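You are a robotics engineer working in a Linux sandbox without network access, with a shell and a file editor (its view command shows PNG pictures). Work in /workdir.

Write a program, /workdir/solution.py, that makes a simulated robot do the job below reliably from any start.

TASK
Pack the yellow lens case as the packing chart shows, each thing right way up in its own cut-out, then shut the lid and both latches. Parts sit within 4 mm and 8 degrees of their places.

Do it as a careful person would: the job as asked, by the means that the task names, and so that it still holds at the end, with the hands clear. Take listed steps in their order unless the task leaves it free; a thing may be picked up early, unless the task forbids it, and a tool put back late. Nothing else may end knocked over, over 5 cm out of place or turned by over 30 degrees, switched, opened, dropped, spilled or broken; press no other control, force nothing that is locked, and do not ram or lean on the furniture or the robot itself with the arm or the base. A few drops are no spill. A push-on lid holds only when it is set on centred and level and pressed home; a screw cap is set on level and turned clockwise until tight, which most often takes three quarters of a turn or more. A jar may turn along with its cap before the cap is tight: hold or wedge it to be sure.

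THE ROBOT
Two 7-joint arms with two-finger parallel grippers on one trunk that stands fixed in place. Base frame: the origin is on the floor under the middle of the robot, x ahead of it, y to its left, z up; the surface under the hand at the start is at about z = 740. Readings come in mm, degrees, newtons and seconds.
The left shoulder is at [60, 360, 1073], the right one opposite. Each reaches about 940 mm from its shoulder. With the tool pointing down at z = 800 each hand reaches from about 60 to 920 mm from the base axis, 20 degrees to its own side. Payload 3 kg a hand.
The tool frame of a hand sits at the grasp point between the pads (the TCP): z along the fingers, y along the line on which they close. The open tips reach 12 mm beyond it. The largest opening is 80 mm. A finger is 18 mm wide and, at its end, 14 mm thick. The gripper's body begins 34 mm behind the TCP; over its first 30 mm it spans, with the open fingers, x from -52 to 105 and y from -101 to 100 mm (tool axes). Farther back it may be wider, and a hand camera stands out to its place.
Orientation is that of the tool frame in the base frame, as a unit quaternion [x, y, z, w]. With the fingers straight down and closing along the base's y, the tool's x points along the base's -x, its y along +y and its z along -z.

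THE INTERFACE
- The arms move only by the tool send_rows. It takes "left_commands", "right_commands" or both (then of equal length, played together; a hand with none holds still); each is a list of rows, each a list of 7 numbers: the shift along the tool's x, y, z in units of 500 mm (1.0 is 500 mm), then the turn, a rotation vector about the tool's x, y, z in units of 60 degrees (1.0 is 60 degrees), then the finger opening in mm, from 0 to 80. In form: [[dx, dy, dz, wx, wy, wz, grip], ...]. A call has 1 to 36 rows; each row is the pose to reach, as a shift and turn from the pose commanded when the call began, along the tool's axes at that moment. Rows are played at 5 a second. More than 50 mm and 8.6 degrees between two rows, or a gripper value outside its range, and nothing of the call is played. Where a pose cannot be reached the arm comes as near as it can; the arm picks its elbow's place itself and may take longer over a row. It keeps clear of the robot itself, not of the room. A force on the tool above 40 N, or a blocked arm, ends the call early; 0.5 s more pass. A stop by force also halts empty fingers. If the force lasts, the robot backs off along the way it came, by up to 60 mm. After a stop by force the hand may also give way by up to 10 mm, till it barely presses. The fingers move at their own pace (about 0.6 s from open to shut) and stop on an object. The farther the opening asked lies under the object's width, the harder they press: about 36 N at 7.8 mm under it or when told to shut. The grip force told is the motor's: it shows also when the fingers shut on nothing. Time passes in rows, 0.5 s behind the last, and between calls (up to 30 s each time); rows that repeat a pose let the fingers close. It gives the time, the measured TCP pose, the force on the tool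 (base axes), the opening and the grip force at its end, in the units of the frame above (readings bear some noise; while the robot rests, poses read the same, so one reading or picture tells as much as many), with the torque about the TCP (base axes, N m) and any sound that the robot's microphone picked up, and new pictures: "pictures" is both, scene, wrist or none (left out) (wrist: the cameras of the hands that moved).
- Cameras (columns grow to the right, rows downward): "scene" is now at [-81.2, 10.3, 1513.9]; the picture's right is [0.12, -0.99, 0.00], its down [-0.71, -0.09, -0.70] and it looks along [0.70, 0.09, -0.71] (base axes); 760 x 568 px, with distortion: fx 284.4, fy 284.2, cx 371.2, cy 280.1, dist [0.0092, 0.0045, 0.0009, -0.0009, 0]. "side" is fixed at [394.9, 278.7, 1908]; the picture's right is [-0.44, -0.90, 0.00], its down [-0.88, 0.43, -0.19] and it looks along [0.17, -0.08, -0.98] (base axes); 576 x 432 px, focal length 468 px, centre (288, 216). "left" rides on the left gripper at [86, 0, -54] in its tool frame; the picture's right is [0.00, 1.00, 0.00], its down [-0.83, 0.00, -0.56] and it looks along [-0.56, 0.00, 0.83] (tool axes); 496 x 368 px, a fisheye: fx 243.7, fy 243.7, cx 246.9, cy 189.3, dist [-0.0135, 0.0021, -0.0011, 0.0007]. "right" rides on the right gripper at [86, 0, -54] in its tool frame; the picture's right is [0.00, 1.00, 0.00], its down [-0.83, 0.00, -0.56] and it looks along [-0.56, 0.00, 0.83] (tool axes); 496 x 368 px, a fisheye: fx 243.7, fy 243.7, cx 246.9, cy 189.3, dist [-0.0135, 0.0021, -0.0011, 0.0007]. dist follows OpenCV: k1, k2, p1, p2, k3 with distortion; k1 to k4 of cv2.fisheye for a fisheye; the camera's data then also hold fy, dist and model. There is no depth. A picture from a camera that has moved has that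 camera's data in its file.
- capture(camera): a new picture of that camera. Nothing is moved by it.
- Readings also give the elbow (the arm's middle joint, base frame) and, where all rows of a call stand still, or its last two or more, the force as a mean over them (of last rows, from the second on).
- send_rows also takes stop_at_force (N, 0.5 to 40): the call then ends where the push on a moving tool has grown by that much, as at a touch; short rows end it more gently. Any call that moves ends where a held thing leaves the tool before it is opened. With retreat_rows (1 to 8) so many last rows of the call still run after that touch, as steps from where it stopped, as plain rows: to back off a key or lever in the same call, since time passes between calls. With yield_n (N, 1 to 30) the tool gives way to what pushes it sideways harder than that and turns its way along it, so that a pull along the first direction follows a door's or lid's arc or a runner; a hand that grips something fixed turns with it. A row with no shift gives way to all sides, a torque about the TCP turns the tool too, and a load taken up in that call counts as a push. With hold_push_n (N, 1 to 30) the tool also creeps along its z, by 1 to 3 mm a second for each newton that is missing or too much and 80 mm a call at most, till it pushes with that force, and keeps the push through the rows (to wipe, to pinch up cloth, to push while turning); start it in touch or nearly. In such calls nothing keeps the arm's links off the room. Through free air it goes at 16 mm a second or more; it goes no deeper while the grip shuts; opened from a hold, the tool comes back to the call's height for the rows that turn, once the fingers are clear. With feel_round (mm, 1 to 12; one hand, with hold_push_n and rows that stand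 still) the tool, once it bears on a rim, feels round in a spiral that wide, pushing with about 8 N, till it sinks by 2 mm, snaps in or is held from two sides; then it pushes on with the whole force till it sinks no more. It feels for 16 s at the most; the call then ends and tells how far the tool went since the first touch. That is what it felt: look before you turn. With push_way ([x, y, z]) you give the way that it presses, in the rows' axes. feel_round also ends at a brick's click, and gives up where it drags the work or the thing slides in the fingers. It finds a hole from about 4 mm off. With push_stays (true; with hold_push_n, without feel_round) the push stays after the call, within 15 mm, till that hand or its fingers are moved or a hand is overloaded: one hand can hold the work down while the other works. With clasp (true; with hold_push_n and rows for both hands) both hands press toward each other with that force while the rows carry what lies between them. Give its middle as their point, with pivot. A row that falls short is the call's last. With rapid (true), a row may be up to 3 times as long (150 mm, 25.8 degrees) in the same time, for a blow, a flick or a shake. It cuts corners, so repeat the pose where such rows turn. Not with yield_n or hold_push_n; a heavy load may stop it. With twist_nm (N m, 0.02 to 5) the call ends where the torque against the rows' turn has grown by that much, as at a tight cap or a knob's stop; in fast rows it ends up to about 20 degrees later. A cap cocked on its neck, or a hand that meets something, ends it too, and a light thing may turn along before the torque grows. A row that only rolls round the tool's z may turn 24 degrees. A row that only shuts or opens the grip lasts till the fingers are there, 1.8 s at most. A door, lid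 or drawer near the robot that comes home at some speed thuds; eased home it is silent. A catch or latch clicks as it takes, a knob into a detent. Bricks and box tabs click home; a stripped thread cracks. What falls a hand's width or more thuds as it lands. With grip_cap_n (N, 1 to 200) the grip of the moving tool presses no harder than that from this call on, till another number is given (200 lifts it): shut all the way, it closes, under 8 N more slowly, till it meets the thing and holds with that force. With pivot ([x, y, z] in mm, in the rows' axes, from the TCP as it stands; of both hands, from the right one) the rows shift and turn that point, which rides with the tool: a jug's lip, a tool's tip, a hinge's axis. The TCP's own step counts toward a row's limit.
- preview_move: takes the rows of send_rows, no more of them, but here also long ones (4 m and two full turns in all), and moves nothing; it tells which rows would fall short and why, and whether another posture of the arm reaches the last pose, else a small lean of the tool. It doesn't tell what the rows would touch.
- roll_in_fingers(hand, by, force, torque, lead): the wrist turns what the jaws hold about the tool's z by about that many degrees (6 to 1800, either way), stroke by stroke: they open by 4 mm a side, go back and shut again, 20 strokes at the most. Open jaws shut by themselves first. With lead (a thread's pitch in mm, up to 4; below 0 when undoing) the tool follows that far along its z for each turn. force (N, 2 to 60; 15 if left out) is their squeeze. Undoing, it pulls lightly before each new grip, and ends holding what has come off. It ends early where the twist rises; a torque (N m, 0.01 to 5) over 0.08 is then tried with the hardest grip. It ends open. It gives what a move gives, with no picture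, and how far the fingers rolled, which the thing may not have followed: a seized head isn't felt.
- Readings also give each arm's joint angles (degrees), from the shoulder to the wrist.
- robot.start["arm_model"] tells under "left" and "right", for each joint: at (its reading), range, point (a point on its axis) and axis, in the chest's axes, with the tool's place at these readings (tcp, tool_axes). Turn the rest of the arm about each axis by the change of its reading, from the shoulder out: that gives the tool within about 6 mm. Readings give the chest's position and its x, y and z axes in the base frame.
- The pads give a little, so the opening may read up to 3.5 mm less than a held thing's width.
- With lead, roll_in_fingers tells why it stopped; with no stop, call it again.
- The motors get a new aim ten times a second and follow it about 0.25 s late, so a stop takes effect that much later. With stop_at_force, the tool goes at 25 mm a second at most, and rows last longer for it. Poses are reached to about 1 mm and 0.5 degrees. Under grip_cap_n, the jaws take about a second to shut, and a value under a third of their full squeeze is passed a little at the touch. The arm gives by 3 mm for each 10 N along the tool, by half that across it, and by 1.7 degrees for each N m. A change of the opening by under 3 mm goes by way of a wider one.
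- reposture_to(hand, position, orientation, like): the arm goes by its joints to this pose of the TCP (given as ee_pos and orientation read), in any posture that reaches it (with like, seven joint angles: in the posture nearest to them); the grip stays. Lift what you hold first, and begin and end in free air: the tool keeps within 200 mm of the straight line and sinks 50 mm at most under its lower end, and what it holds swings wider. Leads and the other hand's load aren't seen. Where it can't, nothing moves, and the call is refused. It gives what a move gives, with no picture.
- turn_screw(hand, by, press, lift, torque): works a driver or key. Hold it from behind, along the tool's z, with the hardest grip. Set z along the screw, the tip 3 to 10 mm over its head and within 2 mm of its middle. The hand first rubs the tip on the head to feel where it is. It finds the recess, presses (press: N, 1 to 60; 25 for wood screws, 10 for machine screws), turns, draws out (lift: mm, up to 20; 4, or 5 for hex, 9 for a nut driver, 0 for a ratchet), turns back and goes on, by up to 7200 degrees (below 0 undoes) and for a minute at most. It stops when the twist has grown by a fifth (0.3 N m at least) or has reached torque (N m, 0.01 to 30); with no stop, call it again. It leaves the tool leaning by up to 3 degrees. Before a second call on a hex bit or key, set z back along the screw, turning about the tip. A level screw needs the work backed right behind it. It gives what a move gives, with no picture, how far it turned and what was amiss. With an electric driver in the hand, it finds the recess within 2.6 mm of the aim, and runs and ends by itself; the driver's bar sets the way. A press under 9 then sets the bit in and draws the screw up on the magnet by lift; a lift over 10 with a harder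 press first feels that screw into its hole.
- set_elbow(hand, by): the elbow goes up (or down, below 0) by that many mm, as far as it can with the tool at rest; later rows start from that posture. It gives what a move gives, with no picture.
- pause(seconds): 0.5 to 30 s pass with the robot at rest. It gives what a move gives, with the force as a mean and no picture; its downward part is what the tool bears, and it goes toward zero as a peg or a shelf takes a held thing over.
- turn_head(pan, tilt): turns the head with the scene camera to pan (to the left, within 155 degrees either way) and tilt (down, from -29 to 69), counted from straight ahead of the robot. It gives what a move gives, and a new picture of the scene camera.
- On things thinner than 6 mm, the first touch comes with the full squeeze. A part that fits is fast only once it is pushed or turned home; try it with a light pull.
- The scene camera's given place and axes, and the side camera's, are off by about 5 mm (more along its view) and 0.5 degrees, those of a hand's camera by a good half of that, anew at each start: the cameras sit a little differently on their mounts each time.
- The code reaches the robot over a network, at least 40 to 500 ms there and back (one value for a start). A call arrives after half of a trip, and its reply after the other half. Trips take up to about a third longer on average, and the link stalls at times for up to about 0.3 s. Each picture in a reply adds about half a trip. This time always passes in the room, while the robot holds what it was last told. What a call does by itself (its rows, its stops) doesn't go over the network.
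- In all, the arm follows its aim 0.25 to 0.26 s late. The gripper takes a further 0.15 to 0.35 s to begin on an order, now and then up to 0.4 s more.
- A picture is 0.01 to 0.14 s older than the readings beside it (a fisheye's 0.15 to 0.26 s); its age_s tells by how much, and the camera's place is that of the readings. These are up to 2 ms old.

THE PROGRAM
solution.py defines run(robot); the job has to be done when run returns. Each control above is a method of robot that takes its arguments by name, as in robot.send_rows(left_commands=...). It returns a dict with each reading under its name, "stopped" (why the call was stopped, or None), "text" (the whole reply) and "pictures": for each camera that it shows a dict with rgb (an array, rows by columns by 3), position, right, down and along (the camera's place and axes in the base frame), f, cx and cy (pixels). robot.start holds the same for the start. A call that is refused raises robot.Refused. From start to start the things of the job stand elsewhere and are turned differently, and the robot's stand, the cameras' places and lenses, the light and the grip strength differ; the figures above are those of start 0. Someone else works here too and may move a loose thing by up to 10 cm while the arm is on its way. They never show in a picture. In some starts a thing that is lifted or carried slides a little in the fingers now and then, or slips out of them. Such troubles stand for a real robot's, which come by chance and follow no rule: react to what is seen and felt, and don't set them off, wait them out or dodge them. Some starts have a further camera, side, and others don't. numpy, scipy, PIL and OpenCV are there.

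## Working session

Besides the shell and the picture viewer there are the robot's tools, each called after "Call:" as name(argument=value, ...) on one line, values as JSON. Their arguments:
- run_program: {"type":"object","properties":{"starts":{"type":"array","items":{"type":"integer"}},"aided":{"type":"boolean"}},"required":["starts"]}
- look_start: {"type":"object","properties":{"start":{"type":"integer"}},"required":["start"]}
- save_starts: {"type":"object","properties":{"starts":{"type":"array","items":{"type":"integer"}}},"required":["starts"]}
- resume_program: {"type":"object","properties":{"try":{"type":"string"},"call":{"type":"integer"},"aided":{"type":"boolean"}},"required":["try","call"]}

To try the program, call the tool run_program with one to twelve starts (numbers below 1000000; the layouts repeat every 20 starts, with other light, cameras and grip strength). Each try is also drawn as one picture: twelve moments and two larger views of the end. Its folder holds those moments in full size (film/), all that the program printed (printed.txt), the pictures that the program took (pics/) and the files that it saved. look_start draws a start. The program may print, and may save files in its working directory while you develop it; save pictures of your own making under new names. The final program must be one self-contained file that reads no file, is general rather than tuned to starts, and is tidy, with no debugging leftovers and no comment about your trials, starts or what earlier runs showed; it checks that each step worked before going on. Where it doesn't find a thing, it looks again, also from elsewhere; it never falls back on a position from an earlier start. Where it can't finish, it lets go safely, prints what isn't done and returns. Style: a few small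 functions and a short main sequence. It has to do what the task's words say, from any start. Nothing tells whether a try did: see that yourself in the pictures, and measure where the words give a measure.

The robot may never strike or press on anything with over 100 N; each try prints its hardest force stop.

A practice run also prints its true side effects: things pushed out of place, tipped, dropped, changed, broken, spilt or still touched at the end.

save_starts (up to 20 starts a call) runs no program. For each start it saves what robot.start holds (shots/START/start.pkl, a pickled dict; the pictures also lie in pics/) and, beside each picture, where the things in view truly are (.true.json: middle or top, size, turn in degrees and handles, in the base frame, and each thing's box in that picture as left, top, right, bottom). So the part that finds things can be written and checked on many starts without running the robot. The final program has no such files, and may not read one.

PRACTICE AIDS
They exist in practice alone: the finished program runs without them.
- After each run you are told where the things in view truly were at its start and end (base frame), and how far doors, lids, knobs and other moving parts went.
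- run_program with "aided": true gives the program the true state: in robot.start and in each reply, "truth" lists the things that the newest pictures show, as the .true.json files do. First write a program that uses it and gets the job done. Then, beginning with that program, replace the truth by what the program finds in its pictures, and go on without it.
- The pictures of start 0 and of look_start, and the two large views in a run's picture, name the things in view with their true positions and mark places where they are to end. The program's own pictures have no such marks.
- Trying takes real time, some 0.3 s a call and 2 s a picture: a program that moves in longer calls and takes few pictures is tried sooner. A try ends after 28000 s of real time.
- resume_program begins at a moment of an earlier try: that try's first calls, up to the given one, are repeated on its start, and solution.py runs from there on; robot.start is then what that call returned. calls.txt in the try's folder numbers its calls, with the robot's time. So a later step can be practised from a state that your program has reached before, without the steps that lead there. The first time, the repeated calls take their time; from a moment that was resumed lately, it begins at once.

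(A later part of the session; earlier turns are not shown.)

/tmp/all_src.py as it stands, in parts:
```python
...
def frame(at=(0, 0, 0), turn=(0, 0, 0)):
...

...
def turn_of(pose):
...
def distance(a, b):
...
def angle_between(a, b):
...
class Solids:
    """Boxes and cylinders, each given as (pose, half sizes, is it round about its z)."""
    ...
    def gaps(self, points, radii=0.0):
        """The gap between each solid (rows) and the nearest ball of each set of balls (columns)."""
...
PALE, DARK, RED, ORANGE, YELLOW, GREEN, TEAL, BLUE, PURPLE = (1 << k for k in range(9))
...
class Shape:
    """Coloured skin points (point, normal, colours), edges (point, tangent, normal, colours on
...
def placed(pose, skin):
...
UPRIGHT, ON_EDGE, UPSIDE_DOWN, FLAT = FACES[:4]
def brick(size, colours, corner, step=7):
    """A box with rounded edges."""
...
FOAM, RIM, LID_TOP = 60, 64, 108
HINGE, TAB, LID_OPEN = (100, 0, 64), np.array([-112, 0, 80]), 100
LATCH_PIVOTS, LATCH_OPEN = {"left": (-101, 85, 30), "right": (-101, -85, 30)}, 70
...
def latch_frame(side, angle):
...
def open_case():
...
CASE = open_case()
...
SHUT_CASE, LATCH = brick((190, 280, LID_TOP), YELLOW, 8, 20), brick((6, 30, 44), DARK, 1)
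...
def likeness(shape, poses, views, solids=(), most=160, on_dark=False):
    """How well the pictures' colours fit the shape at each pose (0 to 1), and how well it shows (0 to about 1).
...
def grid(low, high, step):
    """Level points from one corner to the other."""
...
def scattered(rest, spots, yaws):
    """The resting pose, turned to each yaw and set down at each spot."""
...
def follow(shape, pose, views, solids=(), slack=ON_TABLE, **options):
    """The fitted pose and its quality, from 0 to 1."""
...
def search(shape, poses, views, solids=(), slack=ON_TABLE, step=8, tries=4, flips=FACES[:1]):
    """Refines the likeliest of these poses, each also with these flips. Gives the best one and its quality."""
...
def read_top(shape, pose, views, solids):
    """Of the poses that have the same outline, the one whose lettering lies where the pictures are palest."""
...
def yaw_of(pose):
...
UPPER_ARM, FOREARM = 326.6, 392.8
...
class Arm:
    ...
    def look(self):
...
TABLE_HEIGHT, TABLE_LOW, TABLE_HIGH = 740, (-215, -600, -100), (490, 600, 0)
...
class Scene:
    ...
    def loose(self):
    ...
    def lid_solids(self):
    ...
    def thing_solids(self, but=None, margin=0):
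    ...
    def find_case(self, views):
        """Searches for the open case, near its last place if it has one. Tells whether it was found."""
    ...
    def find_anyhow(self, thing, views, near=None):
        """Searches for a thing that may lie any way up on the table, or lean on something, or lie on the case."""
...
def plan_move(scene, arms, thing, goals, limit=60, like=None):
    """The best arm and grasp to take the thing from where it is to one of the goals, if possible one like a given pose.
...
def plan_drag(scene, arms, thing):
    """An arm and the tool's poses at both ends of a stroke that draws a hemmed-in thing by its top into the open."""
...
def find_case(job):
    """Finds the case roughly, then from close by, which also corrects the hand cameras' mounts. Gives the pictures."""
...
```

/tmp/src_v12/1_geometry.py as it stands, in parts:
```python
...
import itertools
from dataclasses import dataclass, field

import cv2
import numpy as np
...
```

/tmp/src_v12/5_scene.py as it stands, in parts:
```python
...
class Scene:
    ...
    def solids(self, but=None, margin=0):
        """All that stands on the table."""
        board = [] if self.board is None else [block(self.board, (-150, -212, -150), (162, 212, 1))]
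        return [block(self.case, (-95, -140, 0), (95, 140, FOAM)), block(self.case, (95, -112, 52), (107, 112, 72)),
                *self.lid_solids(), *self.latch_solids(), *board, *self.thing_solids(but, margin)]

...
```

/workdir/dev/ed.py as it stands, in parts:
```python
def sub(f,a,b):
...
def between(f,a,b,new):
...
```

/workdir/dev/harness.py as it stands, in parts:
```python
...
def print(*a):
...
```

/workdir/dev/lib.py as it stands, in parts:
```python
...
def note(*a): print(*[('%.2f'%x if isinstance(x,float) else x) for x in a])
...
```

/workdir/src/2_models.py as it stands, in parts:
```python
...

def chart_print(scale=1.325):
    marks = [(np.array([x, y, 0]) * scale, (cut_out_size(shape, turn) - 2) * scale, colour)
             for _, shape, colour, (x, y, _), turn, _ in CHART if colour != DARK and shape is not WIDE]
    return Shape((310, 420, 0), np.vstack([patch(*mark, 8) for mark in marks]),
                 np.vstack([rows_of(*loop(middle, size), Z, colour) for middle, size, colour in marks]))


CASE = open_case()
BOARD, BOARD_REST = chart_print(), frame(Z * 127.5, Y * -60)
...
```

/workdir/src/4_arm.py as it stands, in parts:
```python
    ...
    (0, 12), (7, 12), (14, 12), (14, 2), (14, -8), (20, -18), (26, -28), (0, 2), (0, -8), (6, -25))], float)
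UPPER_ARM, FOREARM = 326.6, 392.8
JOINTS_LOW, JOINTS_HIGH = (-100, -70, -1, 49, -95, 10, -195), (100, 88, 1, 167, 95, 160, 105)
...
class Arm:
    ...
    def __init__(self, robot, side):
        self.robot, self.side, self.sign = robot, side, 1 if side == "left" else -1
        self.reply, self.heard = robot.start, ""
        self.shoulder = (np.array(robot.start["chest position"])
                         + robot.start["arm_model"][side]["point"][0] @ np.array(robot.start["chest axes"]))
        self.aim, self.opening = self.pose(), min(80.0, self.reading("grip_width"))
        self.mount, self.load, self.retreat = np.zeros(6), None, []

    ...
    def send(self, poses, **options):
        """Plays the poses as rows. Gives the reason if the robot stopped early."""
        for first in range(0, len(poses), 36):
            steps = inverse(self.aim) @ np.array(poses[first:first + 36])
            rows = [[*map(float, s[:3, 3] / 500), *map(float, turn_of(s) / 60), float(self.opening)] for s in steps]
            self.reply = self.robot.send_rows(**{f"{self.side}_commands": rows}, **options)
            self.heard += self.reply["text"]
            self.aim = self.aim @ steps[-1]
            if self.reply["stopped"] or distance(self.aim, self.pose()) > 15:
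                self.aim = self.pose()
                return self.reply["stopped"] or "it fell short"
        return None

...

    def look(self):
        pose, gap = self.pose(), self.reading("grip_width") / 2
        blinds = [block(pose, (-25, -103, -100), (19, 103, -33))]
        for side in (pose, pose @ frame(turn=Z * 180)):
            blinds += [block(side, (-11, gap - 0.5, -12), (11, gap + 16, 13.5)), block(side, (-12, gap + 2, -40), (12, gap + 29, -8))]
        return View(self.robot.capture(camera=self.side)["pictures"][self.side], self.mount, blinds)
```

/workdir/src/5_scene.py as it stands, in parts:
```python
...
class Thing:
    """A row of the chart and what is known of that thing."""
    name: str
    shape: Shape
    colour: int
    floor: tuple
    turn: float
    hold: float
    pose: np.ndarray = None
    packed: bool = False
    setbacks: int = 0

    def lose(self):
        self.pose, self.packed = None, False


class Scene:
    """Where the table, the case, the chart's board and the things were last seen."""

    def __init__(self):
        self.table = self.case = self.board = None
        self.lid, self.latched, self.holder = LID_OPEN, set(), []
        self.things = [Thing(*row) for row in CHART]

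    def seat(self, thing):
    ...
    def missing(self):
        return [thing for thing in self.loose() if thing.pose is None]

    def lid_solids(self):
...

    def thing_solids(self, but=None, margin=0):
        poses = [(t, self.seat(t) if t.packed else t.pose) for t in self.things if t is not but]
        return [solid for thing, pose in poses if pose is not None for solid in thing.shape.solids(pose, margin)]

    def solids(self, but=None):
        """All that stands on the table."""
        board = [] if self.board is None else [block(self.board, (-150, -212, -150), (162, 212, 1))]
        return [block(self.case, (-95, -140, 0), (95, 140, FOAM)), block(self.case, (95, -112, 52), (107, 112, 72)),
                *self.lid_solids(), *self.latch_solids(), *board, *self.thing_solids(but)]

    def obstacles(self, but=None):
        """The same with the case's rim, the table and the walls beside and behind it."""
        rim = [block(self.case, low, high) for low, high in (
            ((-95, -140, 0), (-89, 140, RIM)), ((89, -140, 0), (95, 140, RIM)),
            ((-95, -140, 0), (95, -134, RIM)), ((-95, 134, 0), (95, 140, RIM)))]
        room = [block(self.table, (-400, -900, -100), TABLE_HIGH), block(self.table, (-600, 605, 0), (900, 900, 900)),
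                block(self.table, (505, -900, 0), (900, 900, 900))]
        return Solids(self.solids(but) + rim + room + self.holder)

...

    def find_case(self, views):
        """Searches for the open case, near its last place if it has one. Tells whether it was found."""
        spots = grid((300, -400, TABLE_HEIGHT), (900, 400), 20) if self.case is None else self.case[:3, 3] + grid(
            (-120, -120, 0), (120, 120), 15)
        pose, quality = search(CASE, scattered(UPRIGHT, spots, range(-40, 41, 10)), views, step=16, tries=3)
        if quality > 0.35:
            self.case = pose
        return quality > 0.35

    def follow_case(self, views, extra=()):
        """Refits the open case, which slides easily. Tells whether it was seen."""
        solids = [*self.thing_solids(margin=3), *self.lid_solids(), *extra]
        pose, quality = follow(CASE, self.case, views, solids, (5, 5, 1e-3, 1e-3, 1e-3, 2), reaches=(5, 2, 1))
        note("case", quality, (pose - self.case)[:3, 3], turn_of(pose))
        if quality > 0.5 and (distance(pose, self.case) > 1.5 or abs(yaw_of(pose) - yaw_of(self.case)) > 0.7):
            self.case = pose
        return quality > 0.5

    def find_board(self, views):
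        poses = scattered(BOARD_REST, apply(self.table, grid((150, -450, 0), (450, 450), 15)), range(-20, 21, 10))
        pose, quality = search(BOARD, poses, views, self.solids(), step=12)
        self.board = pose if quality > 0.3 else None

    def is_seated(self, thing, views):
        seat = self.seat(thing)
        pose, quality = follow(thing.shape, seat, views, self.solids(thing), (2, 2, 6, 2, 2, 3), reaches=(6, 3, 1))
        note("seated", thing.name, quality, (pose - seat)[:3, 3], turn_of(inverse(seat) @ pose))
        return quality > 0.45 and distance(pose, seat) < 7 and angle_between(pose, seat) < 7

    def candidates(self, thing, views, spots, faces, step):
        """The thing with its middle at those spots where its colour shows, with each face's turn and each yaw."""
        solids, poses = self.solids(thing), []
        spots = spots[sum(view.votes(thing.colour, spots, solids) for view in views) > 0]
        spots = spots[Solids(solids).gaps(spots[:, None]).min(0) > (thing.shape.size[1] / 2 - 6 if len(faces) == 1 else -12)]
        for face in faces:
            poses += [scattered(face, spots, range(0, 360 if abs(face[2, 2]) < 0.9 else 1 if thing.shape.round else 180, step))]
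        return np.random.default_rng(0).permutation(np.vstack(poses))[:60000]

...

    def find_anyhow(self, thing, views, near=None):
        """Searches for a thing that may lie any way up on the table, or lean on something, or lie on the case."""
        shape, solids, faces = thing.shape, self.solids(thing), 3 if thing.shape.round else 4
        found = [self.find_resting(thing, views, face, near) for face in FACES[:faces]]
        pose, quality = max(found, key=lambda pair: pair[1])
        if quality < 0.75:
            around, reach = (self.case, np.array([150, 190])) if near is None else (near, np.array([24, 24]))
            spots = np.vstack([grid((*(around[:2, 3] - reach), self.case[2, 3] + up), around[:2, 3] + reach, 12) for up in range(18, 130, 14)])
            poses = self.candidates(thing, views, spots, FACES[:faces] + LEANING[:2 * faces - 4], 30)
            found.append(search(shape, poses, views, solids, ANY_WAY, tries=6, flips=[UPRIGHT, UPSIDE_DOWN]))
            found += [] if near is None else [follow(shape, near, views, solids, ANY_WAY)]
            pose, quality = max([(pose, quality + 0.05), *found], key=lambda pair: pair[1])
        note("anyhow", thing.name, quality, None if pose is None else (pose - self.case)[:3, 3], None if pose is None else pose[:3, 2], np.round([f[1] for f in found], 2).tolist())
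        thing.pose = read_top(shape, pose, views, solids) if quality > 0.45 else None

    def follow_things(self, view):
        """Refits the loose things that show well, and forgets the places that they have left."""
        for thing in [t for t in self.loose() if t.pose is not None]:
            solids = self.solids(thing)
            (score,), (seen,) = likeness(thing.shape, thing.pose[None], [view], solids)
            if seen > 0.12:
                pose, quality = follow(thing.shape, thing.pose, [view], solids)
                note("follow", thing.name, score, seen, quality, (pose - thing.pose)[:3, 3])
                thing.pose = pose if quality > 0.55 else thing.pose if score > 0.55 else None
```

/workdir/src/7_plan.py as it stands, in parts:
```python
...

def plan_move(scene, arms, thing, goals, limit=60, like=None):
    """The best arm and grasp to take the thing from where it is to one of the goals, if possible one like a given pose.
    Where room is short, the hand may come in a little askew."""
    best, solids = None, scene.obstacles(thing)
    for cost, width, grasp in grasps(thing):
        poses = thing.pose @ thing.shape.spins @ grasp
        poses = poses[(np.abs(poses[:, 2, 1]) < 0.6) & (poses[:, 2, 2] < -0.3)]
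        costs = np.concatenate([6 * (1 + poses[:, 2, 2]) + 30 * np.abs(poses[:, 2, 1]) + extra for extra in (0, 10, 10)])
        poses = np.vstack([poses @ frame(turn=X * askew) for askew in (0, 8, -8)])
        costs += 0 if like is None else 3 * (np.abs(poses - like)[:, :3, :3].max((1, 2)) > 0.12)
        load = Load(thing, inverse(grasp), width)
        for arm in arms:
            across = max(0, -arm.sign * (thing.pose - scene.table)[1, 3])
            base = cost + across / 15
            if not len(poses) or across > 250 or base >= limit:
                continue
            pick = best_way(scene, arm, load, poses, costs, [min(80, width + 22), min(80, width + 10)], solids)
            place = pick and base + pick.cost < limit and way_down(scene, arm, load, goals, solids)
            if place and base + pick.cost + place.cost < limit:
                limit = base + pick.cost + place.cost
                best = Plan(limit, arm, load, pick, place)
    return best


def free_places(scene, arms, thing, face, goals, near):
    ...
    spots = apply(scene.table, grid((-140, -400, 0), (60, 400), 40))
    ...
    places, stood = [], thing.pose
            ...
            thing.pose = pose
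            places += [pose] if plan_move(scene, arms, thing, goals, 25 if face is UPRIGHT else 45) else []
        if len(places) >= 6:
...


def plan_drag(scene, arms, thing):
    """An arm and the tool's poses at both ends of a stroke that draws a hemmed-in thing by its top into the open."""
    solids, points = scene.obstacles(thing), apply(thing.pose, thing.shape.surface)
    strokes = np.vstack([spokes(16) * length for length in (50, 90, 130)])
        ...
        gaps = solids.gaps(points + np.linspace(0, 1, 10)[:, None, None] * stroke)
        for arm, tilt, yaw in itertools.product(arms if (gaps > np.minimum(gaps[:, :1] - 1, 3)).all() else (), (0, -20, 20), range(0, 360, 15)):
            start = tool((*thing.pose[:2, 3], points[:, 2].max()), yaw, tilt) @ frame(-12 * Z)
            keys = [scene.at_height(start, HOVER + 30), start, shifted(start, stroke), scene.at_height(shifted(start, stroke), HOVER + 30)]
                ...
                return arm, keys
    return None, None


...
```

```bash
cd /workdir; cat dev/lib.py dev/harness.py dev/build.py dev/ed.py dev/state.py dev/sum.py dev/n.sh; ls runs | tail -30
```

```text
import glob,pickle,json,sys,time
sys.path.insert(0,'/workdir/dev')
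from mont import mont
src=''.join(open(f).read() for f in sorted(glob.glob('/workdir/src/[0-9]_*.py')))
open('/tmp/all_src.py','w').write(src)
exec(compile(src,'/tmp/all_src.py','exec'))
def note(*a): print(*[('%.2f'%x if isinstance(x,float) else x) for x in a])
np.set_printoptions(precision=2,suppress=True,linewidth=170)
LUT=np.zeros((257,3),np.uint8)
for k,c in {PALE:(200,200,200),DARK:(30,30,30),RED:(255,0,0),ORANGE:(255,128,0),YELLOW:(255,255,0),GREEN:(0,200,0),TEAL:(0,220,220),BLUE:(0,0,255),PURPLE:(200,0,255)}.items(): LUT[k]=c
def draw(view,items,s=3,gain=.7):
    im=cv2.resize((255*np.clip(view.image/1.25,0,1)**gain).astype(np.uint8),None,fx=s,fy=s,interpolation=cv2.INTER_CUBIC)
    for shape,pose,*rest in items:
        sol=rest[0] if rest else ()
        P,T,C=outline(shape,apply(inverse(pose),view.eye())); px,sh=view.shows(apply(pose,P),sol)
        for p in px[sh]: cv2.circle(im,tuple(np.rint((p+.5)*s-.5).astype(int)),1,(0,255,0),-1)
        for p in match_edges(shape,pose,view,sol,1.5)[1]: cv2.circle(im,tuple(np.rint((p+.5)*s-.5).astype(int)),1,(255,0,255),-1)
    return im
SH={c[0]:c[1] for c in CHART}; SH['orange battery']=BATTERY
def true_pose(t): return frame(t['centre'],Z*(t['yaw']+(90 if 'batt' in t['name'] else 0)))
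def true_case(T):
    t=[t for t in T if t['name']=='yellow lens case'][0]; p=frame(t['centre'],Z*(t['yaw']+90))@frame((5.4,.2,-32)); return p
import os
sys.path.insert(0,'/workdir')
def truth_of(s):
    T={}
    for f in glob.glob(f'/workdir/shots/{s}/pics/*.true.json'):
        for t in json.load(open(f))['things']: T[(t['name'],tuple(t['centre']))]=t
    return list(T.values())
class Stub:
    def __init__(s,start): s.start=start
def true_scene(T):
    sc=Scene(); sc.case=true_case(T); sc.table=sc.case.copy()
    for t in T:
        if 'chart' in t['name']: sc.board=frame((*t['centre'][:2],740),Z*(t['yaw']+90))@frame((-26,0,0))@BOARD_REST
    for t in sorted(T,key=lambda t:-t['centre'][1]):
        for th in sc.things:
            if th.pose is None and th.name in t['name'] and 'case' not in t['name']: th.pose=true_pose(t); break
    return sc
def say(sc,plan):
    if not plan: return 'NONE'
    f=lambda w:'y%d t%d o%d n%d c%.0f'%(yaw_of(w.keys[0]),np.degrees(np.arctan2(w.keys[0][2,0],-w.keys[0][2,2])),w.opening,len(w.keys),w.cost)
    return '%s w%d pick[%s] place[%s z%.0f]'%(plan.arm.side,plan.load.width,f(plan.pick),f(plan.place),sc.height(plan.place.keys[0]))
def load_log(run):
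    L=pickle.load(open(f'/workdir/runs/{run}/log.pkl','rb'))
    return L
def pic_of(r,cam=None):
    p=r['pictures']; p=p[cam] if cam else next(iter(p.values()))
    return dict(p,rgb=cv2.imdecode(p['rgb'],1))
class Replay:
    class Refused(Exception): pass
    def __init__(s,L):
        s.L=L; s.i=0; s.start=dict(L[0][2],pictures={k:pic_of(L[0][2],k) for k in L[0][2]['pictures']})
def view_at(L,i,mounts):
    n,kw,r=L[i]; side=kw['camera']
    rb=Stub(L[0][2]); rb.capture=lambda camera:{'pictures':{camera:pic_of(r,camera)}}
    arm=Arm(rb,side); arm.mount=mounts[side]
    j=i
    while f'{side}_ee_pos' not in L[j][2]: j-=1
    arm.reply=L[j][2]; v=arm.look(); v.arm=arm; v.i=i; v.truth=r.get('truth'); return v
def captures(L): return [i for i,(n,kw,r) in enumerate(L) if n=='capture']
def calibrated(L):
    m={'left':np.zeros(6),'right':np.zeros(6)}
    vs=[view_at(L,i,m) for i in captures(L)[:6]]
    T=[t for v in vs for t in v.truth]
    case,q=follow(CASE,true_case(T),vs,slack=(10,10,2,1e-3,1e-3,5),reaches=(8,4,2,1,1),calibrate=True)
    return m,case
def all_truth(L,upto):
    T={}
    for n,kw,r in L[:upto+1]:
        for t in r.get('truth') or []: T[(t['name'],t['centre'][1]>0 if 'batt' in t['name'] else 0)]=t
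    return list(T.values())
def crop(view,im,pt,s=3,r=90):
    c=np.rint(view.pixels(pt)*s).astype(int); im=cv2.copyMakeBorder(im,r,r,r,r,0)
    c=np.clip(c,0,np.array(im.shape[1::-1])-2*r-1)
    return im[c[1]:c[1]+2*r,c[0]:c[0]+2*r]
def save(name,rows):
    w=max(sum(i.shape[1] for i in r) for r in rows)
    R=[np.hstack(r) for r in rows if len(r)]
    cv2.imwrite(name,np.vstack([cv2.copyMakeBorder(r,0,0,0,w-r.shape[1],0) for r in R])[...,::-1])
def replay(run,upto,own=True):
    """runs the try's own program on its log up to a call; gives (globals, job)"""
    import types
    L=load_log(run); src=open(f'/workdir/runs/{run}/solution.py').read().split('# ---- development harness')[0] if own else open('/tmp/all_src.py').read()
    mod=types.ModuleType('sol'); sys.modules['sol']=mod; G=mod.__dict__; exec(compile(src,'sol','exec'),G); G['note']=lambda *a:None
    class Stop(BaseException): pass
    class R(Replay):
        def __getattr__(s,name):
            def call(**kw):
                s.i+=1
                if s.i>upto or s.i>=len(L): raise Stop()
                n,k,r=L[s.i]; assert n==name,(s.i,n,name)
                return dict(r,pictures={c:pic_of(r,c) for c in r.get('pictures') or {}})
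            return call
    jobs=[]; J=G['Job']
    G['Job']=lambda robot:(jobs.append(J(robot)),jobs[-1])[1]
    try: G['run'](R(L))
    except Stop: pass
    return G,jobs[0]
def mounts_of(run):
    import re
    l=[l for l in open(f'/workdir/runs/{run}/notes.txt') if 'array' in l and ' case ' in l][-1]
    a=[np.array([float(x) for x in m.split(',')]) for m in re.findall(r'array\(\[(.*?)\]\)',l)]
    return dict(zip(('left','right'),a))
def raw(view,s=2,gain=.7): return draw(view,[],s,gain)
def labels(view,s=2): return cv2.resize(LUT[view.labels],None,fx=s,fy=s,interpolation=cv2.INTER_NEAREST)
def scene_at(L,i):
    """the scene from the truth up to call i (upright things only are right)"""
    T={}
    for n,kw,r in L[:i+1]:
        B=[t for t in r.get('truth') or [] if 'batt' in t['name']]
        for t in r.get('truth') or []:
            if 'batt' not in t['name']: T[t['name']]=t
        if len(B)==2: T['b0'],T['b1']=B
    sc=true_scene(list(T.values())); return sc,T
exec(open('/workdir/dev/restore.py').read())
def job_at(L,i):
    job=Job(Stub(L[0][2])); restore(job,L[i][2]['state']); j=i
    while 'left_ee_pos' not in L[j][2]: j-=1
    for a in job.arms: a.reply=L[j][2]; a.aim=a.pose()
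    return job


# ---- development harness
import pickle, traceback, time as _time
np.set_printoptions(precision=1, suppress=True, linewidth=170)
_LOG, _NOTES, _CLOCK = [], [], [0, 0.0]
def _fmt(a):
    if isinstance(a, (float, np.floating)): return '%.2f' % a
    if isinstance(a, Plan):
        f = lambda w: 'y%d t%d o%d n%d c%.0f' % (yaw_of(w.keys[0]), np.degrees(np.arctan2(w.keys[0][2, 0], -w.keys[0][2, 2])), w.opening, len(w.keys), w.cost)
        return "c%.0f %s w%d pick[%s] place[%s]" % (a.cost, a.arm.side, a.load.width, f(a.pick), f(a.place))
    return str(a)
def note(*a):
    _NOTES.append('#%d %.0fs ' % tuple(_CLOCK) + ' '.join(map(_fmt, a)))
def _pack(r):
    r = dict(r)
    if r.get('pictures'):
        r['pictures'] = {k: dict(p, rgb=cv2.imencode('.png', p['rgb'])[1]) for k, p in r['pictures'].items()}
    return r
_JOBS, _init = [], Job.__init__
def _new(self, robot):
    _init(self, robot); _JOBS.append(self)
Job.__init__ = _new
def _state():
    if not _JOBS: return None
    job = _JOBS[-1]; sc = job.scene; l = lambda p: None if p is None else np.round(p, 6).tolist()
    return dict(case=l(sc.case), table=l(sc.table), board=l(sc.board), lid=sc.lid, latched=list(sc.latched), things=[(l(t.pose), bool(t.packed), t.setbacks) for t in sc.things],
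                mounts=[l(a.mount) for a in job.arms], busy=[a in job.busy for a in job.arms], openings=[float(a.opening) for a in job.arms],
                loads=[a.load and (sc.things.index(a.load.thing), l(a.load.held), float(a.load.width)) for a in job.arms])
class _Spy:
    def __init__(s, robot):
        s._r, s.start, s.Refused = robot, robot.start, robot.Refused
        _LOG.append(('start', {}, _pack(robot.start)))
    def __getattr__(s, name):
        def call(**kw):
            try: r = getattr(s._r, name)(**kw)
            except s.Refused as e:
                note('REFUSED', name, kw, e); raise
            _LOG.append((name, kw, dict(_pack(r), state=_state()))); _CLOCK[0] += 1; _CLOCK[1] = r.get('clock', _CLOCK[1])
            for l in r.get('text', '').split('\n'):
                if 'heard' in l: note(l)
            if r.get('stopped') and 'as much as was asked' not in r['stopped'] and 'it sank and' not in r['stopped']: note('STOP', r['stopped'][:200])
            return r
        return call
_run = run
_print = print
def print(*a):
    note('PRINT', *a); _print(*a)
def run(robot):
    t = _time.process_time()
    try:
        _run(_Spy(robot))
    except Exception:
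        print(traceback.format_exc()[-900:])
    note('cpu', _time.process_time() - t)
    pickle.dump(_LOG, open('log.pkl', 'wb')); open('notes.txt', 'w').write('\n'.join(_NOTES) + '\n')
"""build.py dev|final [extra.py]: writes /workdir/solution.py"""
import glob,re,sys
src=''.join(open(f).read() for f in sorted(glob.glob('/workdir/src/[0-9]_*.py')))
if sys.argv[1]=='dev':
    src+=''.join(open(f).read() for f in sys.argv[2:])+open('/workdir/dev/harness.py').read()
else:
    src=re.sub(r'(?m)^ *note\(.*\n','',src)
open('/workdir/solution.py','w').write(src)
compile(src,'solution.py','exec'); print(src.count('\n'),'lines')
def sub(f,a,b):
    f='/workdir/src/'+f; s=open(f).read(); assert s.count(a)==1,(f,s.count(a),a); open(f,'w').write(s.replace(a,b))
def between(f,a,b,new):
    f='/workdir/src/'+f; s=open(f).read(); i=s.index(a); j=s.index(b,i) if b else len(s); open(f,'w').write(s[:i]+new+s[j:])
G,M,V,A,S,P,T='1_geometry.py','2_models.py','3_vision.py','4_arm.py','5_scene.py','7_plan.py','8_steps.py'
"""state.py RUN call: writes /tmp/state.py, an extra file whose resumed(robot) gives the Job as it was at the next call; its run goes on from there"""
import sys,pickle,json,numpy as np
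L=pickle.load(open(f'/workdir/runs/{sys.argv[1]}/log.pkl','rb')); st=L[0][2]
S=dict(L[int(sys.argv[2])+1][2]['state'],start={k:st[k] for k in('arm_model','chest position','chest axes')})
open('/tmp/state.py','w').write(open('/workdir/dev/restore.py').read()+"""
_S = %r
def resumed(robot):
    for k, v in _S['start'].items(): robot.start.setdefault(k, v)
    return restore(Job(robot), _S)
def run(robot):
    job = resumed(robot)
    try:
        repeat(job, pack, 6); repeat(job, shut_lid, 2); repeat(job, shut_latch, 4)
    except (Trouble, robot.Refused) as trouble:
        print(f"Not done: {trouble}.")
    repeat(job, clear_hands, 2)
"""%json.loads(json.dumps(S,default=lambda a:np.asarray(a).tolist())))
print([(p is not None,k) for p,k,n in S['things']],S['busy'],S['loads'])
"""sum.py RUNPREFIX: unusual notes of each try"""
import glob,re,sys,numpy as np
for d in sorted(glob.glob('/workdir/runs/'+sys.argv[1]+'*')):
    out=[]; Q={}
    try: lines=open(d+'/notes.txt').read().split('\n')
    except OSError: print(d,'no notes'); continue
    for l in lines:
        m=re.match(r'(#\d+) \d+s (\w+) ?(.*)',l)
        if not m: continue
        n,k,rest=m.groups(); rest=re.sub(r' +',' ',rest).replace('[ ','[').replace(' ]',']')
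        num=[float(x) for x in re.findall(r'-?\d+\.\d*',rest)]
        odd=k not in('find','follow','plan','near','width','held','case','in','seated','felt','lead','stands','top','shut','latch','cpu','anyhow')
        if k in('near','held','seated','case','find'): Q.setdefault(k,[]).append(num[0] if num else 0)
        if k=='near': odd=num[0]<.45 or np.hypot(*num[1:3])>3 or 'True' in rest
        if k=='held': odd=num[0]<.5 or np.linalg.norm(num[1:4])>2.5 or np.linalg.norm(num[4:7])>2.5
        if k=='seated': odd=num[0]<.55 or np.linalg.norm(num[1:4])>5 or np.linalg.norm(num[4:7])>4
        if k=='case': odd='array' not in rest and (num[0]<.6 or np.linalg.norm(num[1:4])>1.5)
        if k=='find': odd=num[0]<.55
        if k=='follow': odd=num[2]<.5
        if k=='anyhow': odd=True; rest=re.sub(r' \[[^\[]*,.*','',rest)
        if k=='seated': odd=odd and num[0]>.3
        if k=='PRINT': rest=rest.replace('Trying again: ','')[:60]; odd='left the' not in l
        if k=='STOP': rest=rest[-75:-45] if 'left the tool' in rest else rest[:70]
        if k=='heard': odd=False
        if k=='latch': odd='False' in rest
        if k=='lead': odd='None' not in rest
        if odd: out.append(f'{n} {k} {rest[:130]}')
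    print('==',d.split('/')[-1],{k:min(v) for k,v in Q.items()},'felt',sum(' felt ' in l for l in lines)); print('; '.join(out)[:int(sys.argv[2]) if len(sys.argv)>2 else 1500])
#!/bin/bash
sed -E 's/ +/ /g; s/\[ /[/g; s/ \]/]/g; s/; the commanded.*//; s/ [0-9]+s / /' /workdir/runs/$1/notes.txt | awk -v a=$2 -v b=$3 '{k=substr($1,2)+0; if(k>=a&&k<=b) print}' | cut -c1-160
011_start21
011_start26
011_start32
012_start19
012_start21
012_start23
012_start28
012_start30
012_start32
013_start30
014_start30
015_start40
015_start41
015_start42
015_start43
015_start44
015_start45
015_start47
015_start49
016_start40
016_start47
016_start49
016_start52
016_start53
016_start54
016_start55
016_start56
016_start57
016_start58
016_start59
```

```bash
cd /workdir; python3 dev/sum.py runs/016 400; ls runs/016_start59*; cat dev/calls.py dev/track.py
```

```text
calls.txt
film
film.png
log.pkl
notes.txt
pics
printed.txt
solution.py
"""calls.py RUN a b [q]: poses in the case's frame"""
import pickle,sys,numpy as np
from scipy.spatial.transform import Rotation as R
np.set_printoptions(precision=0,suppress=True,linewidth=200)
L=pickle.load(open('/workdir/runs/'+sys.argv[1]+'/log.pkl','rb')); a=int(sys.argv[2]); b=int(sys.argv[3])
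for i,(n,kw,r) in enumerate(L):
    if a<=i<=b:
        h=kw.get('hand') or ('left' if 'left_commands' in kw else 'right')
        if n!='capture':
            c=np.array(r['state']['table'])[:3,3] if r.get('state') and r['state']['table'] else 0
            m=R.from_quat(r[h+'_orientation']).as_matrix()
            print(i,n[:4],h[0],{k:v for k,v in kw.items() if k in('stop_at_force','hold_push_n')} or '',r[h+'_ee_pos']-c,'y%.0f t%.0f'%(np.degrees(np.arctan2(-m[0,1],m[1,1])),np.degrees(np.arctan2(m[2,0],-m[2,2]))),'F',np.array(r[h+'_ft_force']),'w%.0f'%r[h+'_grip_width'],*(['q',np.array(r[h+'_joint angles'])] if len(sys.argv)>4 else []),(r['stopped'] or '')[:40])
        else: print(i,n)
"""track.py RUN [name]: where things truly moved while not near a hand, and troubles"""
import pickle,sys,numpy as np
L=pickle.load(open('/workdir/runs/'+sys.argv[1]+'/log.pkl','rb')); name=sys.argv[2]; a,b=int(sys.argv[3]),int(sys.argv[4])
last=None
for i,(n,kw,r) in enumerate(L):
    if a<=i<=b:
        T=[(t['centre'],t.get('yaw',t.get('now')),t.get('tilt')) for t in r.get('truth') or [] if name in t['name']]
        h=kw.get('hand') or ('left' if 'left_commands' in kw else 'right')
        print(i,n[:7],r.get('clock'),h,r.get(h+'_ee_pos'),r.get(h+'_grip_width'),T if T!=last else '=',(r.get('stopped') or '')[:80]); last=T
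```

```bash
cd /workdir; python3 dev/sum.py 016 700
```

```text
== 016_start40 {'case': 0.71, 'find': 0.72, 'near': 0.48, 'held': 0.56, 'seated': 0.67} felt 1

== 016_start47 {'case': 0.47, 'find': 0.54, 'near': 0.57, 'held': 0.6, 'seated': 0.65} felt 1
#43 find portrait lens 0.54 [61.2 452. 38.]; #158 case 0.47 [-0.8 0.1 0.] [-0. 0. -0.5]; #227 seated battery 0.83 [-2.1 -0.7 5.4] [-0.3 -0.4 -0.1]
== 016_start49 {'case': 0.66, 'find': 0.63, 'near': 0.6, 'held': 0.55, 'seated': 0.03} felt 2
#137 STOP ): the held thing left the too; #157 anyhow wide lens 0.80 [40.7 -333.8 30.] [0. 0. 1.]; #167 anyhow wide lens 0.83 [40.5 -333.4 30.] [0. 0. 1.]
== 016_start52 {'case': 0.64, 'find': 0.65, 'near': 0.53, 'held': 0.6, 'seated': 0.0} felt 4
#173 held card holder 0.90 [-0.3 -0. -3.3] [-0. -0.2 -0.] 0.90 0.90; #230 follow battery 0.00 0.16 0.00 [0. 0. 0.]; #230 PRINT things have moved near the battery.; #248 anyhow battery 0.90 [-20.2 33.4 61.4] [0. 0. 1.]; #256 anyhow battery 0.89 [-20.7 31.4 61.8] [0. 0.1 1.]; #321 anyhow battery 0.85 [-158.1 -124.3 27.] [0. 0. 1.]; #330 anyhow battery 0.87 [-158.4 -124. 27.] [0. 0. -1.]
== 016_start53 {'case': 0.55, 'find': 0.44, 'near': 0.48, 'held': 0.66, 'seated': 0.0} felt 2
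#42 find wide lens 0.44 [163.8 -113.4 30.]; #42 find wide lens 0.44 [163.8 -113.5 30.]; #61 find wide lens 0.51 [163.8 -113.9 30.]; #136 case 0.56 [-0.9 -0.5 0.] [-0. 0. -0.5]; #211 seated battery 0.84 [-1.7 0.4 5.9] [-0.2 -0.4 -0.1]; #214 follow battery 0.00 0.15 0.00 [0. 0. 0.]; #214 PRINT things have moved near the battery.; #231 anyhow battery 0.89 [-19.1 33.8 62.9] [0. -0. -1.]; #239 anyhow battery 0.85 [-20. 35.3 62.8] [0. -0. 1.]; #252 held battery 0.74 [2.5 -0.5 -2.9] [-0.5 -5.7 0.6] 0.55 0.74; #258 seated battery 0.79 [-1.4 0.2 5.1] [0.4 -0.3 0.5]; #312 case 0.55 [-0. 1.6 0.] [-0. 0. -0.1]; #352 case 0.78 [0.6 -1.4 -0.] [-0. 0. 0.2]; #361 case 0.77 [0. -2.5 0.] [-0. 0. 0.1]; #382 an
== 016_start54 {'case': 0.57, 'find': 0.67, 'near': 0.54, 'held': 0.63, 'seated': 0.62} felt 2
#133 case 0.57 [-0.3 0.1 0.] [-0. 0. -0.2]; #226 seated battery 0.86 [-2.2 0.5 6.1] [-0.4 -0.5 0.6]
== 016_start55 {'case': 0.64, 'find': 0.56, 'near': 0.55, 'held': 0.6, 'seated': 0.0} felt 1
#145 STOP ): the held thing left the too; #164 anyhow card holder 0.90 [-117.7 -183.4 23.] [0. -0. 1.]; #173 anyhow card holder 0.93 [-118.1 -183. 23.] [-0. 0. 1.]; #317 case 0.66 [1. -2.8 0.] [0. -0. 0.]; #325 case 0.64 [-0.4 2. 0.] [0. -0. 0.2]; #325 seated wide lens 0.52 [-1. -0.3 0.4] [0.2 -0.5 0.]
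== 016_start56 {'case': 0.68, 'find': 0.53, 'near': 0.61, 'held': 0.65, 'seated': 0.0} felt 2
#42 find fisheye lens 0.53 [99.2 358.5 25.]; #218 STOP ): the held thing left the too; #237 anyhow battery 0.93 [79.8 254.9 10.] [-1. 0.1 0.]; #249 anyhow battery 0.90 [79.9 254.9 10.] [-1. 0.1 -0.]; #251 follow battery 0.00 0.15 0.00 [0. 0. 0.]; #251 PRINT things have moved near the battery.; #268 anyhow battery 0.75 [-13. -396.7 27.] [-0. 0. -1.]; #280 anyhow battery 0.89 [-13.8 -397.8 27.] [0. -0. 1.]
== 016_start57 {'case': 0.57, 'find': 0.6, 'near': 0.48, 'held': 0.63, 'seated': 0.63} felt 3
#62 case 0.81 [0.9 -1.8 -0.] [-0. 0. 0.4]; #172 case 0.79 [-1.2 1.4 0.] [-0. 0. 0.6]; #194 case 0.81 [1.5 -0.5 0.] [-0. 0. 0.7]; #229 seated battery 0.84 [-2. -0.7 5.3] [-0.4 -0.5 0.5]; #276 case 0.58 [0. -0.7 0.] [-0. 0. 0.7]; #308 case 0.57 [-2.2 -1.2 0.] [-0. 0. 0.9]; #322 case 0.81 [1.9 -0. 0.] [-0. 0. 0.7]
== 016_start58 {'case': 0.61, 'find': 0.52, 'near': 0.53, 'held': 0.57, 'seated': 0.71} felt 0
#42 find wide lens 0.52 [194.2 -250.6 30.]
== 016_start59 {'case': 0.01, 'find': 0.47, 'near': 0.53, 'held': 0.56, 'seated': 0.0} felt 2
#42 find lens brush 0.47 [158.8 100.4 11.]; #109 held portrait lens 0.73 [-0.3 -0.4 -5.9] [0.2 -0.5 0.] 0.73 0.74; #185 seated battery 0.84 [-2.6 0. 5.3] [-0.2 -0.6 0.2]; #188 follow battery 0.00 0.14 0.00 [0. 0. 0.]; #188 PRINT things have moved near the battery.; #205 anyhow battery 0.79 [-60.6 -240. 27.] [0. -0. 1.]; #217 anyhow battery 0.89 [-60.8 -240.7 27.] [-0. -0. -1.]; #235 seated battery 0.83 [-1.8 -0.7 4.8] [0.2 -0.3 0.6]; #280 STOP ): the held thing left the too; #309 STOP stopped (left hand): the force on the tool passed its limit at 40 N (t; #309 PRINT the left arm stopped: stopped (left hand): the force on the ; #330 case 0.01 [1.3 6.1 0.]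 [-0. -0. -0.6]; #330 PRINT the case d
```

View /workdir/runs/016_start59/film.png

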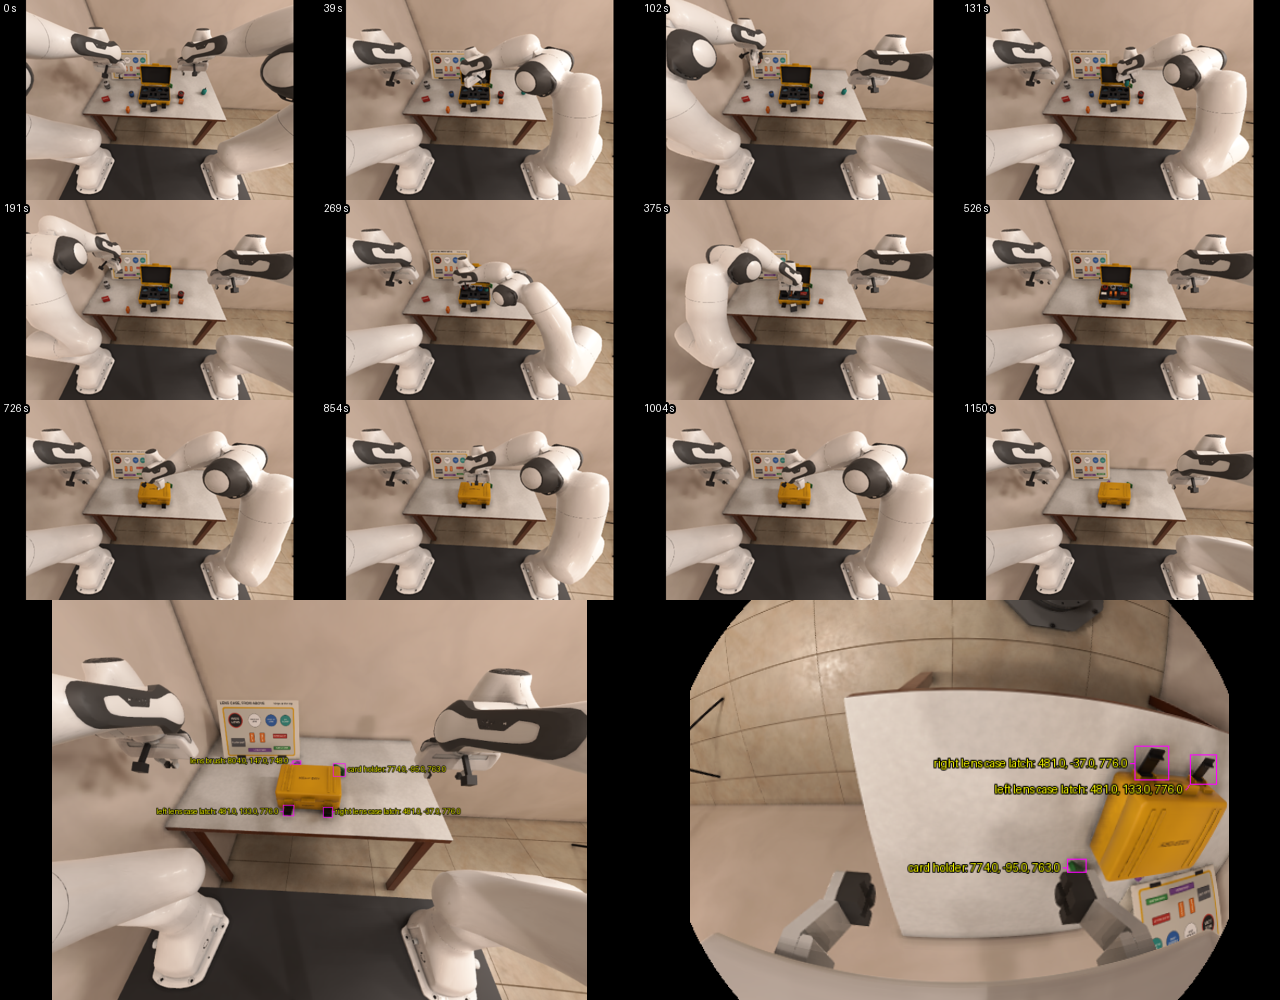

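```bash
cd /workdir; cp -r src /tmp/src_016; cat > /tmp/e1.py <<'EOF'
exec(open('/workdir/dev/ed.py').read())
sub(G,'from dataclasses import dataclass, field\n','from dataclasses import dataclass, field\nfrom functools import partial\n')
# ---- models
sub(M,'''def chart_print(''','''def shut_case():
    box = brick((190, 280, LID_TOP), YELLOW, 8, 20)
    return Shape(box.size, placed(frame(Z * LID_TOP / 2), box.skin), hull=box.hull + Z * LID_TOP / 2)


def chart_print(''')
between(M,'CASE = open_case()',None,'''CASE, SHUT_CASE, LATCH = open_case(), shut_case(), brick((6, 30, 44), DARK, 1)
BOARD, BOARD_REST = chart_print(), frame(Z * 127.5, Y * -60)


''')
# ---- arm
sub(A,'self.reply, self.heard = robot.start, ""','self.reply = robot.start')
sub(A,'            self.heard += self.reply["text"]\n','')
sub(A,'def look(self):\n','def look(self):\n') 
sub(A,'UPPER_ARM, FOREARM = 326.6, 392.8','CAMERA = np.array([86, 0, -54])\nUPPER_ARM, FOREARM = 326.6, 392.8')
# ---- scene
between(S,'    pose: np.ndarray = None','class Scene','''    pose: np.ndarray = None
    lost_at: np.ndarray = None
    packed: bool = False
    put_off: bool = False
    setbacks: int = 0

    def lose(self, near=None):
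        """Forgets the thing's pose, and notes where to look for it first."""
        self.lost_at = self.pose if near is None else near
        self.pose, self.packed = None, False


''')
sub(S,'''        return [thing for thing in self.loose() if thing.pose is None]
''','''        return [thing for thing in self.loose() if thing.pose is None and not thing.put_off]

    def found(self):
        return [thing for thing in self.loose() if thing.pose is not None]
''')
sub(S,'def thing_solids(self, but=None, margin=0):','def thing_solids(self, but=None, margin=3):')
sub(S,'''    def solids(self, but=None):
        """All that stands on the table."""''','''    def solids(self, but=None, margin=4):
        """All that stands on the table, with a margin round the things, so that none is taken for its twin."""''')
sub(S,'*board, *self.thing_solids(but)]','*board, *self.thing_solids(but, margin)]')
sub(S,'Solids(self.solids(but) + rim','Solids(self.solids(but, 0) + rim')
between(S,'    def find_case(self','    def find_board','''    def find_case(self, views):
        """Searches for the case, open or shut, near its last place if it has one. Tells whether it was found."""
        first = self.case is None
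        spots = grid((300, -400, TABLE_HEIGHT), (900, 400), 20) if first else self.case[:3, 3] + grid((-120, -120, 0), (120, 120), 15)
        poses = scattered(UPRIGHT, spots, range(-40, 41, 10))
        found = [(*search(shape, poses, views, step=16, tries=3), lid) for shape, lid in ((CASE, LID_OPEN), (SHUT_CASE, 0))[:1 if first else 2]]
        pose, quality, lid = max(found, key=lambda option: option[1])
        note("findcase", quality, lid, np.round([f[1] for f in found], 2).tolist())
        if quality > 0.35:
            self.case, self.lid = pose, lid
        return quality > 0.35

    def follow_case(self, views, extra=()):
        """Refits the case, which slides easily. Tells whether it was seen."""
        shape, solids = (CASE, [*self.thing_solids(), *self.lid_solids(), *extra]) if self.lid else (SHUT_CASE, ())
        pose, quality = follow(shape, self.case, views, solids, (5, 5, 1e-3, 1e-3, 1e-3, 2), reaches=(5, 2, 1))
        note("case", quality, (pose - self.case)[:3, 3], turn_of(pose))
        if quality > 0.5 and (distance(pose, self.case) > 1.5 or abs(yaw_of(pose) - yaw_of(self.case)) > 0.7):
            self.case = pose
        return quality > 0.5

    def read_latches(self, views):
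        """A latch that is up shows dark against the lid's front."""
        poses = np.array([self.case @ latch_frame(side, 0) @ frame((-2, 0, 34)) for side in LATCH_PIVOTS])
        note("latches", *likeness(LATCH, poses, views))
        self.latched = {side for side, score in zip(LATCH_PIVOTS, likeness(LATCH, poses, views)[0]) if score > 0.6}

''')
sub(S,'return quality > 0.45 and distance(pose, seat) < 7 and angle_between(pose, seat) < 7',
 'return quality > 0.45 and (np.abs(pose - seat)[:3, 3] < (4.5, 4.5, 9)).all() and angle_between(pose, seat) < 7')
sub(S,'def find_anyhow(self, thing, views, near=None):','def find_anyhow(self, thing, views, near=None):')
sub(S,'thing.pose = read_top(shape, pose, views, solids) if quality > 0.45 else None','thing.pose = read_top(shape, pose, views, solids) if quality > (0.35 if near is None else 0.45) else None')
sub(S,'for thing in [t for t in self.loose() if t.pose is not None]:','for thing in self.found():')
sub(S,'''                thing.pose = pose if quality > 0.55 else thing.pose if score > 0.55 else None
''','''                if quality > 0.55:
                    thing.pose = pose
                elif score < 0.55:
                    thing.lose()
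''')
sub(S,'spots = spots[Solids(solids).gaps(spots[:, None]).min(0) >','spots = spots[Solids(self.solids(thing, 0)).gaps(spots[:, None]).min(0) >')
# ---- plan
sub(P,'def plan_move(scene, arms, thing, goals, limit=60, like=None):','def plan_move(scene, thing, goals, arms, limit=60, like=None):')
sub(P,'plan_move(scene, arms, thing, goals, 25 if','plan_move(scene, thing, goals, arms, 25 if')
between(P,'def plan_drag','    solids, points','''def plan_drag(scene, thing, arms, limit=60):
    """An arm and the tool's poses for a stroke that draws a hemmed-in thing by its top into the open."""
''')
sub(P,'''        for arm, tilt, yaw in itertools.product(arms if (gaps > np.minimum(gaps[:, :1] - 1, 3)).all() else (), (0, -20, 20), range(0, 360, 15)):
''','''        tilts = [tilt for tilt in (0, -20, 20, -40, 40) if abs(tilt) < limit and (gaps > np.minimum(gaps[:, :1] - 1, 3)).all()]
        for tilt, arm, yaw in itertools.product(tilts, arms, range(0, 360, 15)):
''')
sub(P,'    return None, None\n','    return None\n')
EOF
python3 /tmp/e1.py; grep -n "plan_move(" src/*.py /tmp/t8.py
```

```text
src/7_plan.py:78:def plan_move(scene, thing, goals, arms, limit=60, like=None):
src/7_plan.py:112:            places += [pose] if plan_move(scene, thing, goals, arms, 25 if face is UPRIGHT else 45) else []
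src/8_steps.py:161:    plan = not scene.missing() and plan_move(scene, [arm], thing, goals, plan.cost + 15, plan.pick.keys[0])
src/8_steps.py:283:            plan = plan_move(scene, [worker], thing, places, limit)
src/8_steps.py:323:        plan = places and plan_move(scene, job.arms, thing, places)
src/8_steps.py:338:            plan = plan_move(scene, job.arms, thing, [scene.seat(thing)], limit)
/tmp/t8.py:9:        t=time.time(); p=plan_move(sc,arms,th,[sc.seat(th)]); print('  ',th.name,(th.pose-sc.case)[:2,3],say(sc,p),'%.1fs'%(time.time()-t)); th.packed=True
```

```bash
cd /workdir; cat > /tmp/c1.py <<'EOF'
import pickle,glob,collections
C=collections.Counter()
for d in sorted(glob.glob('/workdir/runs/016*')):
    L=pickle.load(open(d+'/log.pkl','rb'))
    for i,(n,kw,r) in enumerate(L):
        if 'stop_at_force' in kw:
            C[kw['stop_at_force'],bool(r['stopped'])]+=1
            if kw['stop_at_force']==5 and r['stopped']: print(d[-7:],i,r['stopped'][:100])
    del L
print(C)
EOF
python3 /tmp/c1.py; cat dev/restore.py
```

```text
Counter({(4, False): 264, (5.0, False): 148, (4, True): 86})


def restore(job, S):
    sc = job.scene; A = lambda p: None if p is None else np.array(p)
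    sc.case, sc.table, sc.board, sc.lid, sc.latched = A(S['case']), A(S['table']), A(S['board']), S['lid'], set(S['latched'])
    for t, (p, k, n) in zip(sc.things, S['things']): t.pose, t.packed, t.setbacks = A(p), k, n
    for a, m, o, l in zip(job.arms, S['mounts'], S['openings'], S['loads']):
        a.mount[:], a.opening, a.load = m, o, l and Load(sc.things[l[0]], np.array(l[1]), l[2])
    job.busy = {a for a, b in zip(job.arms, S['busy']) if b}
    return job
```

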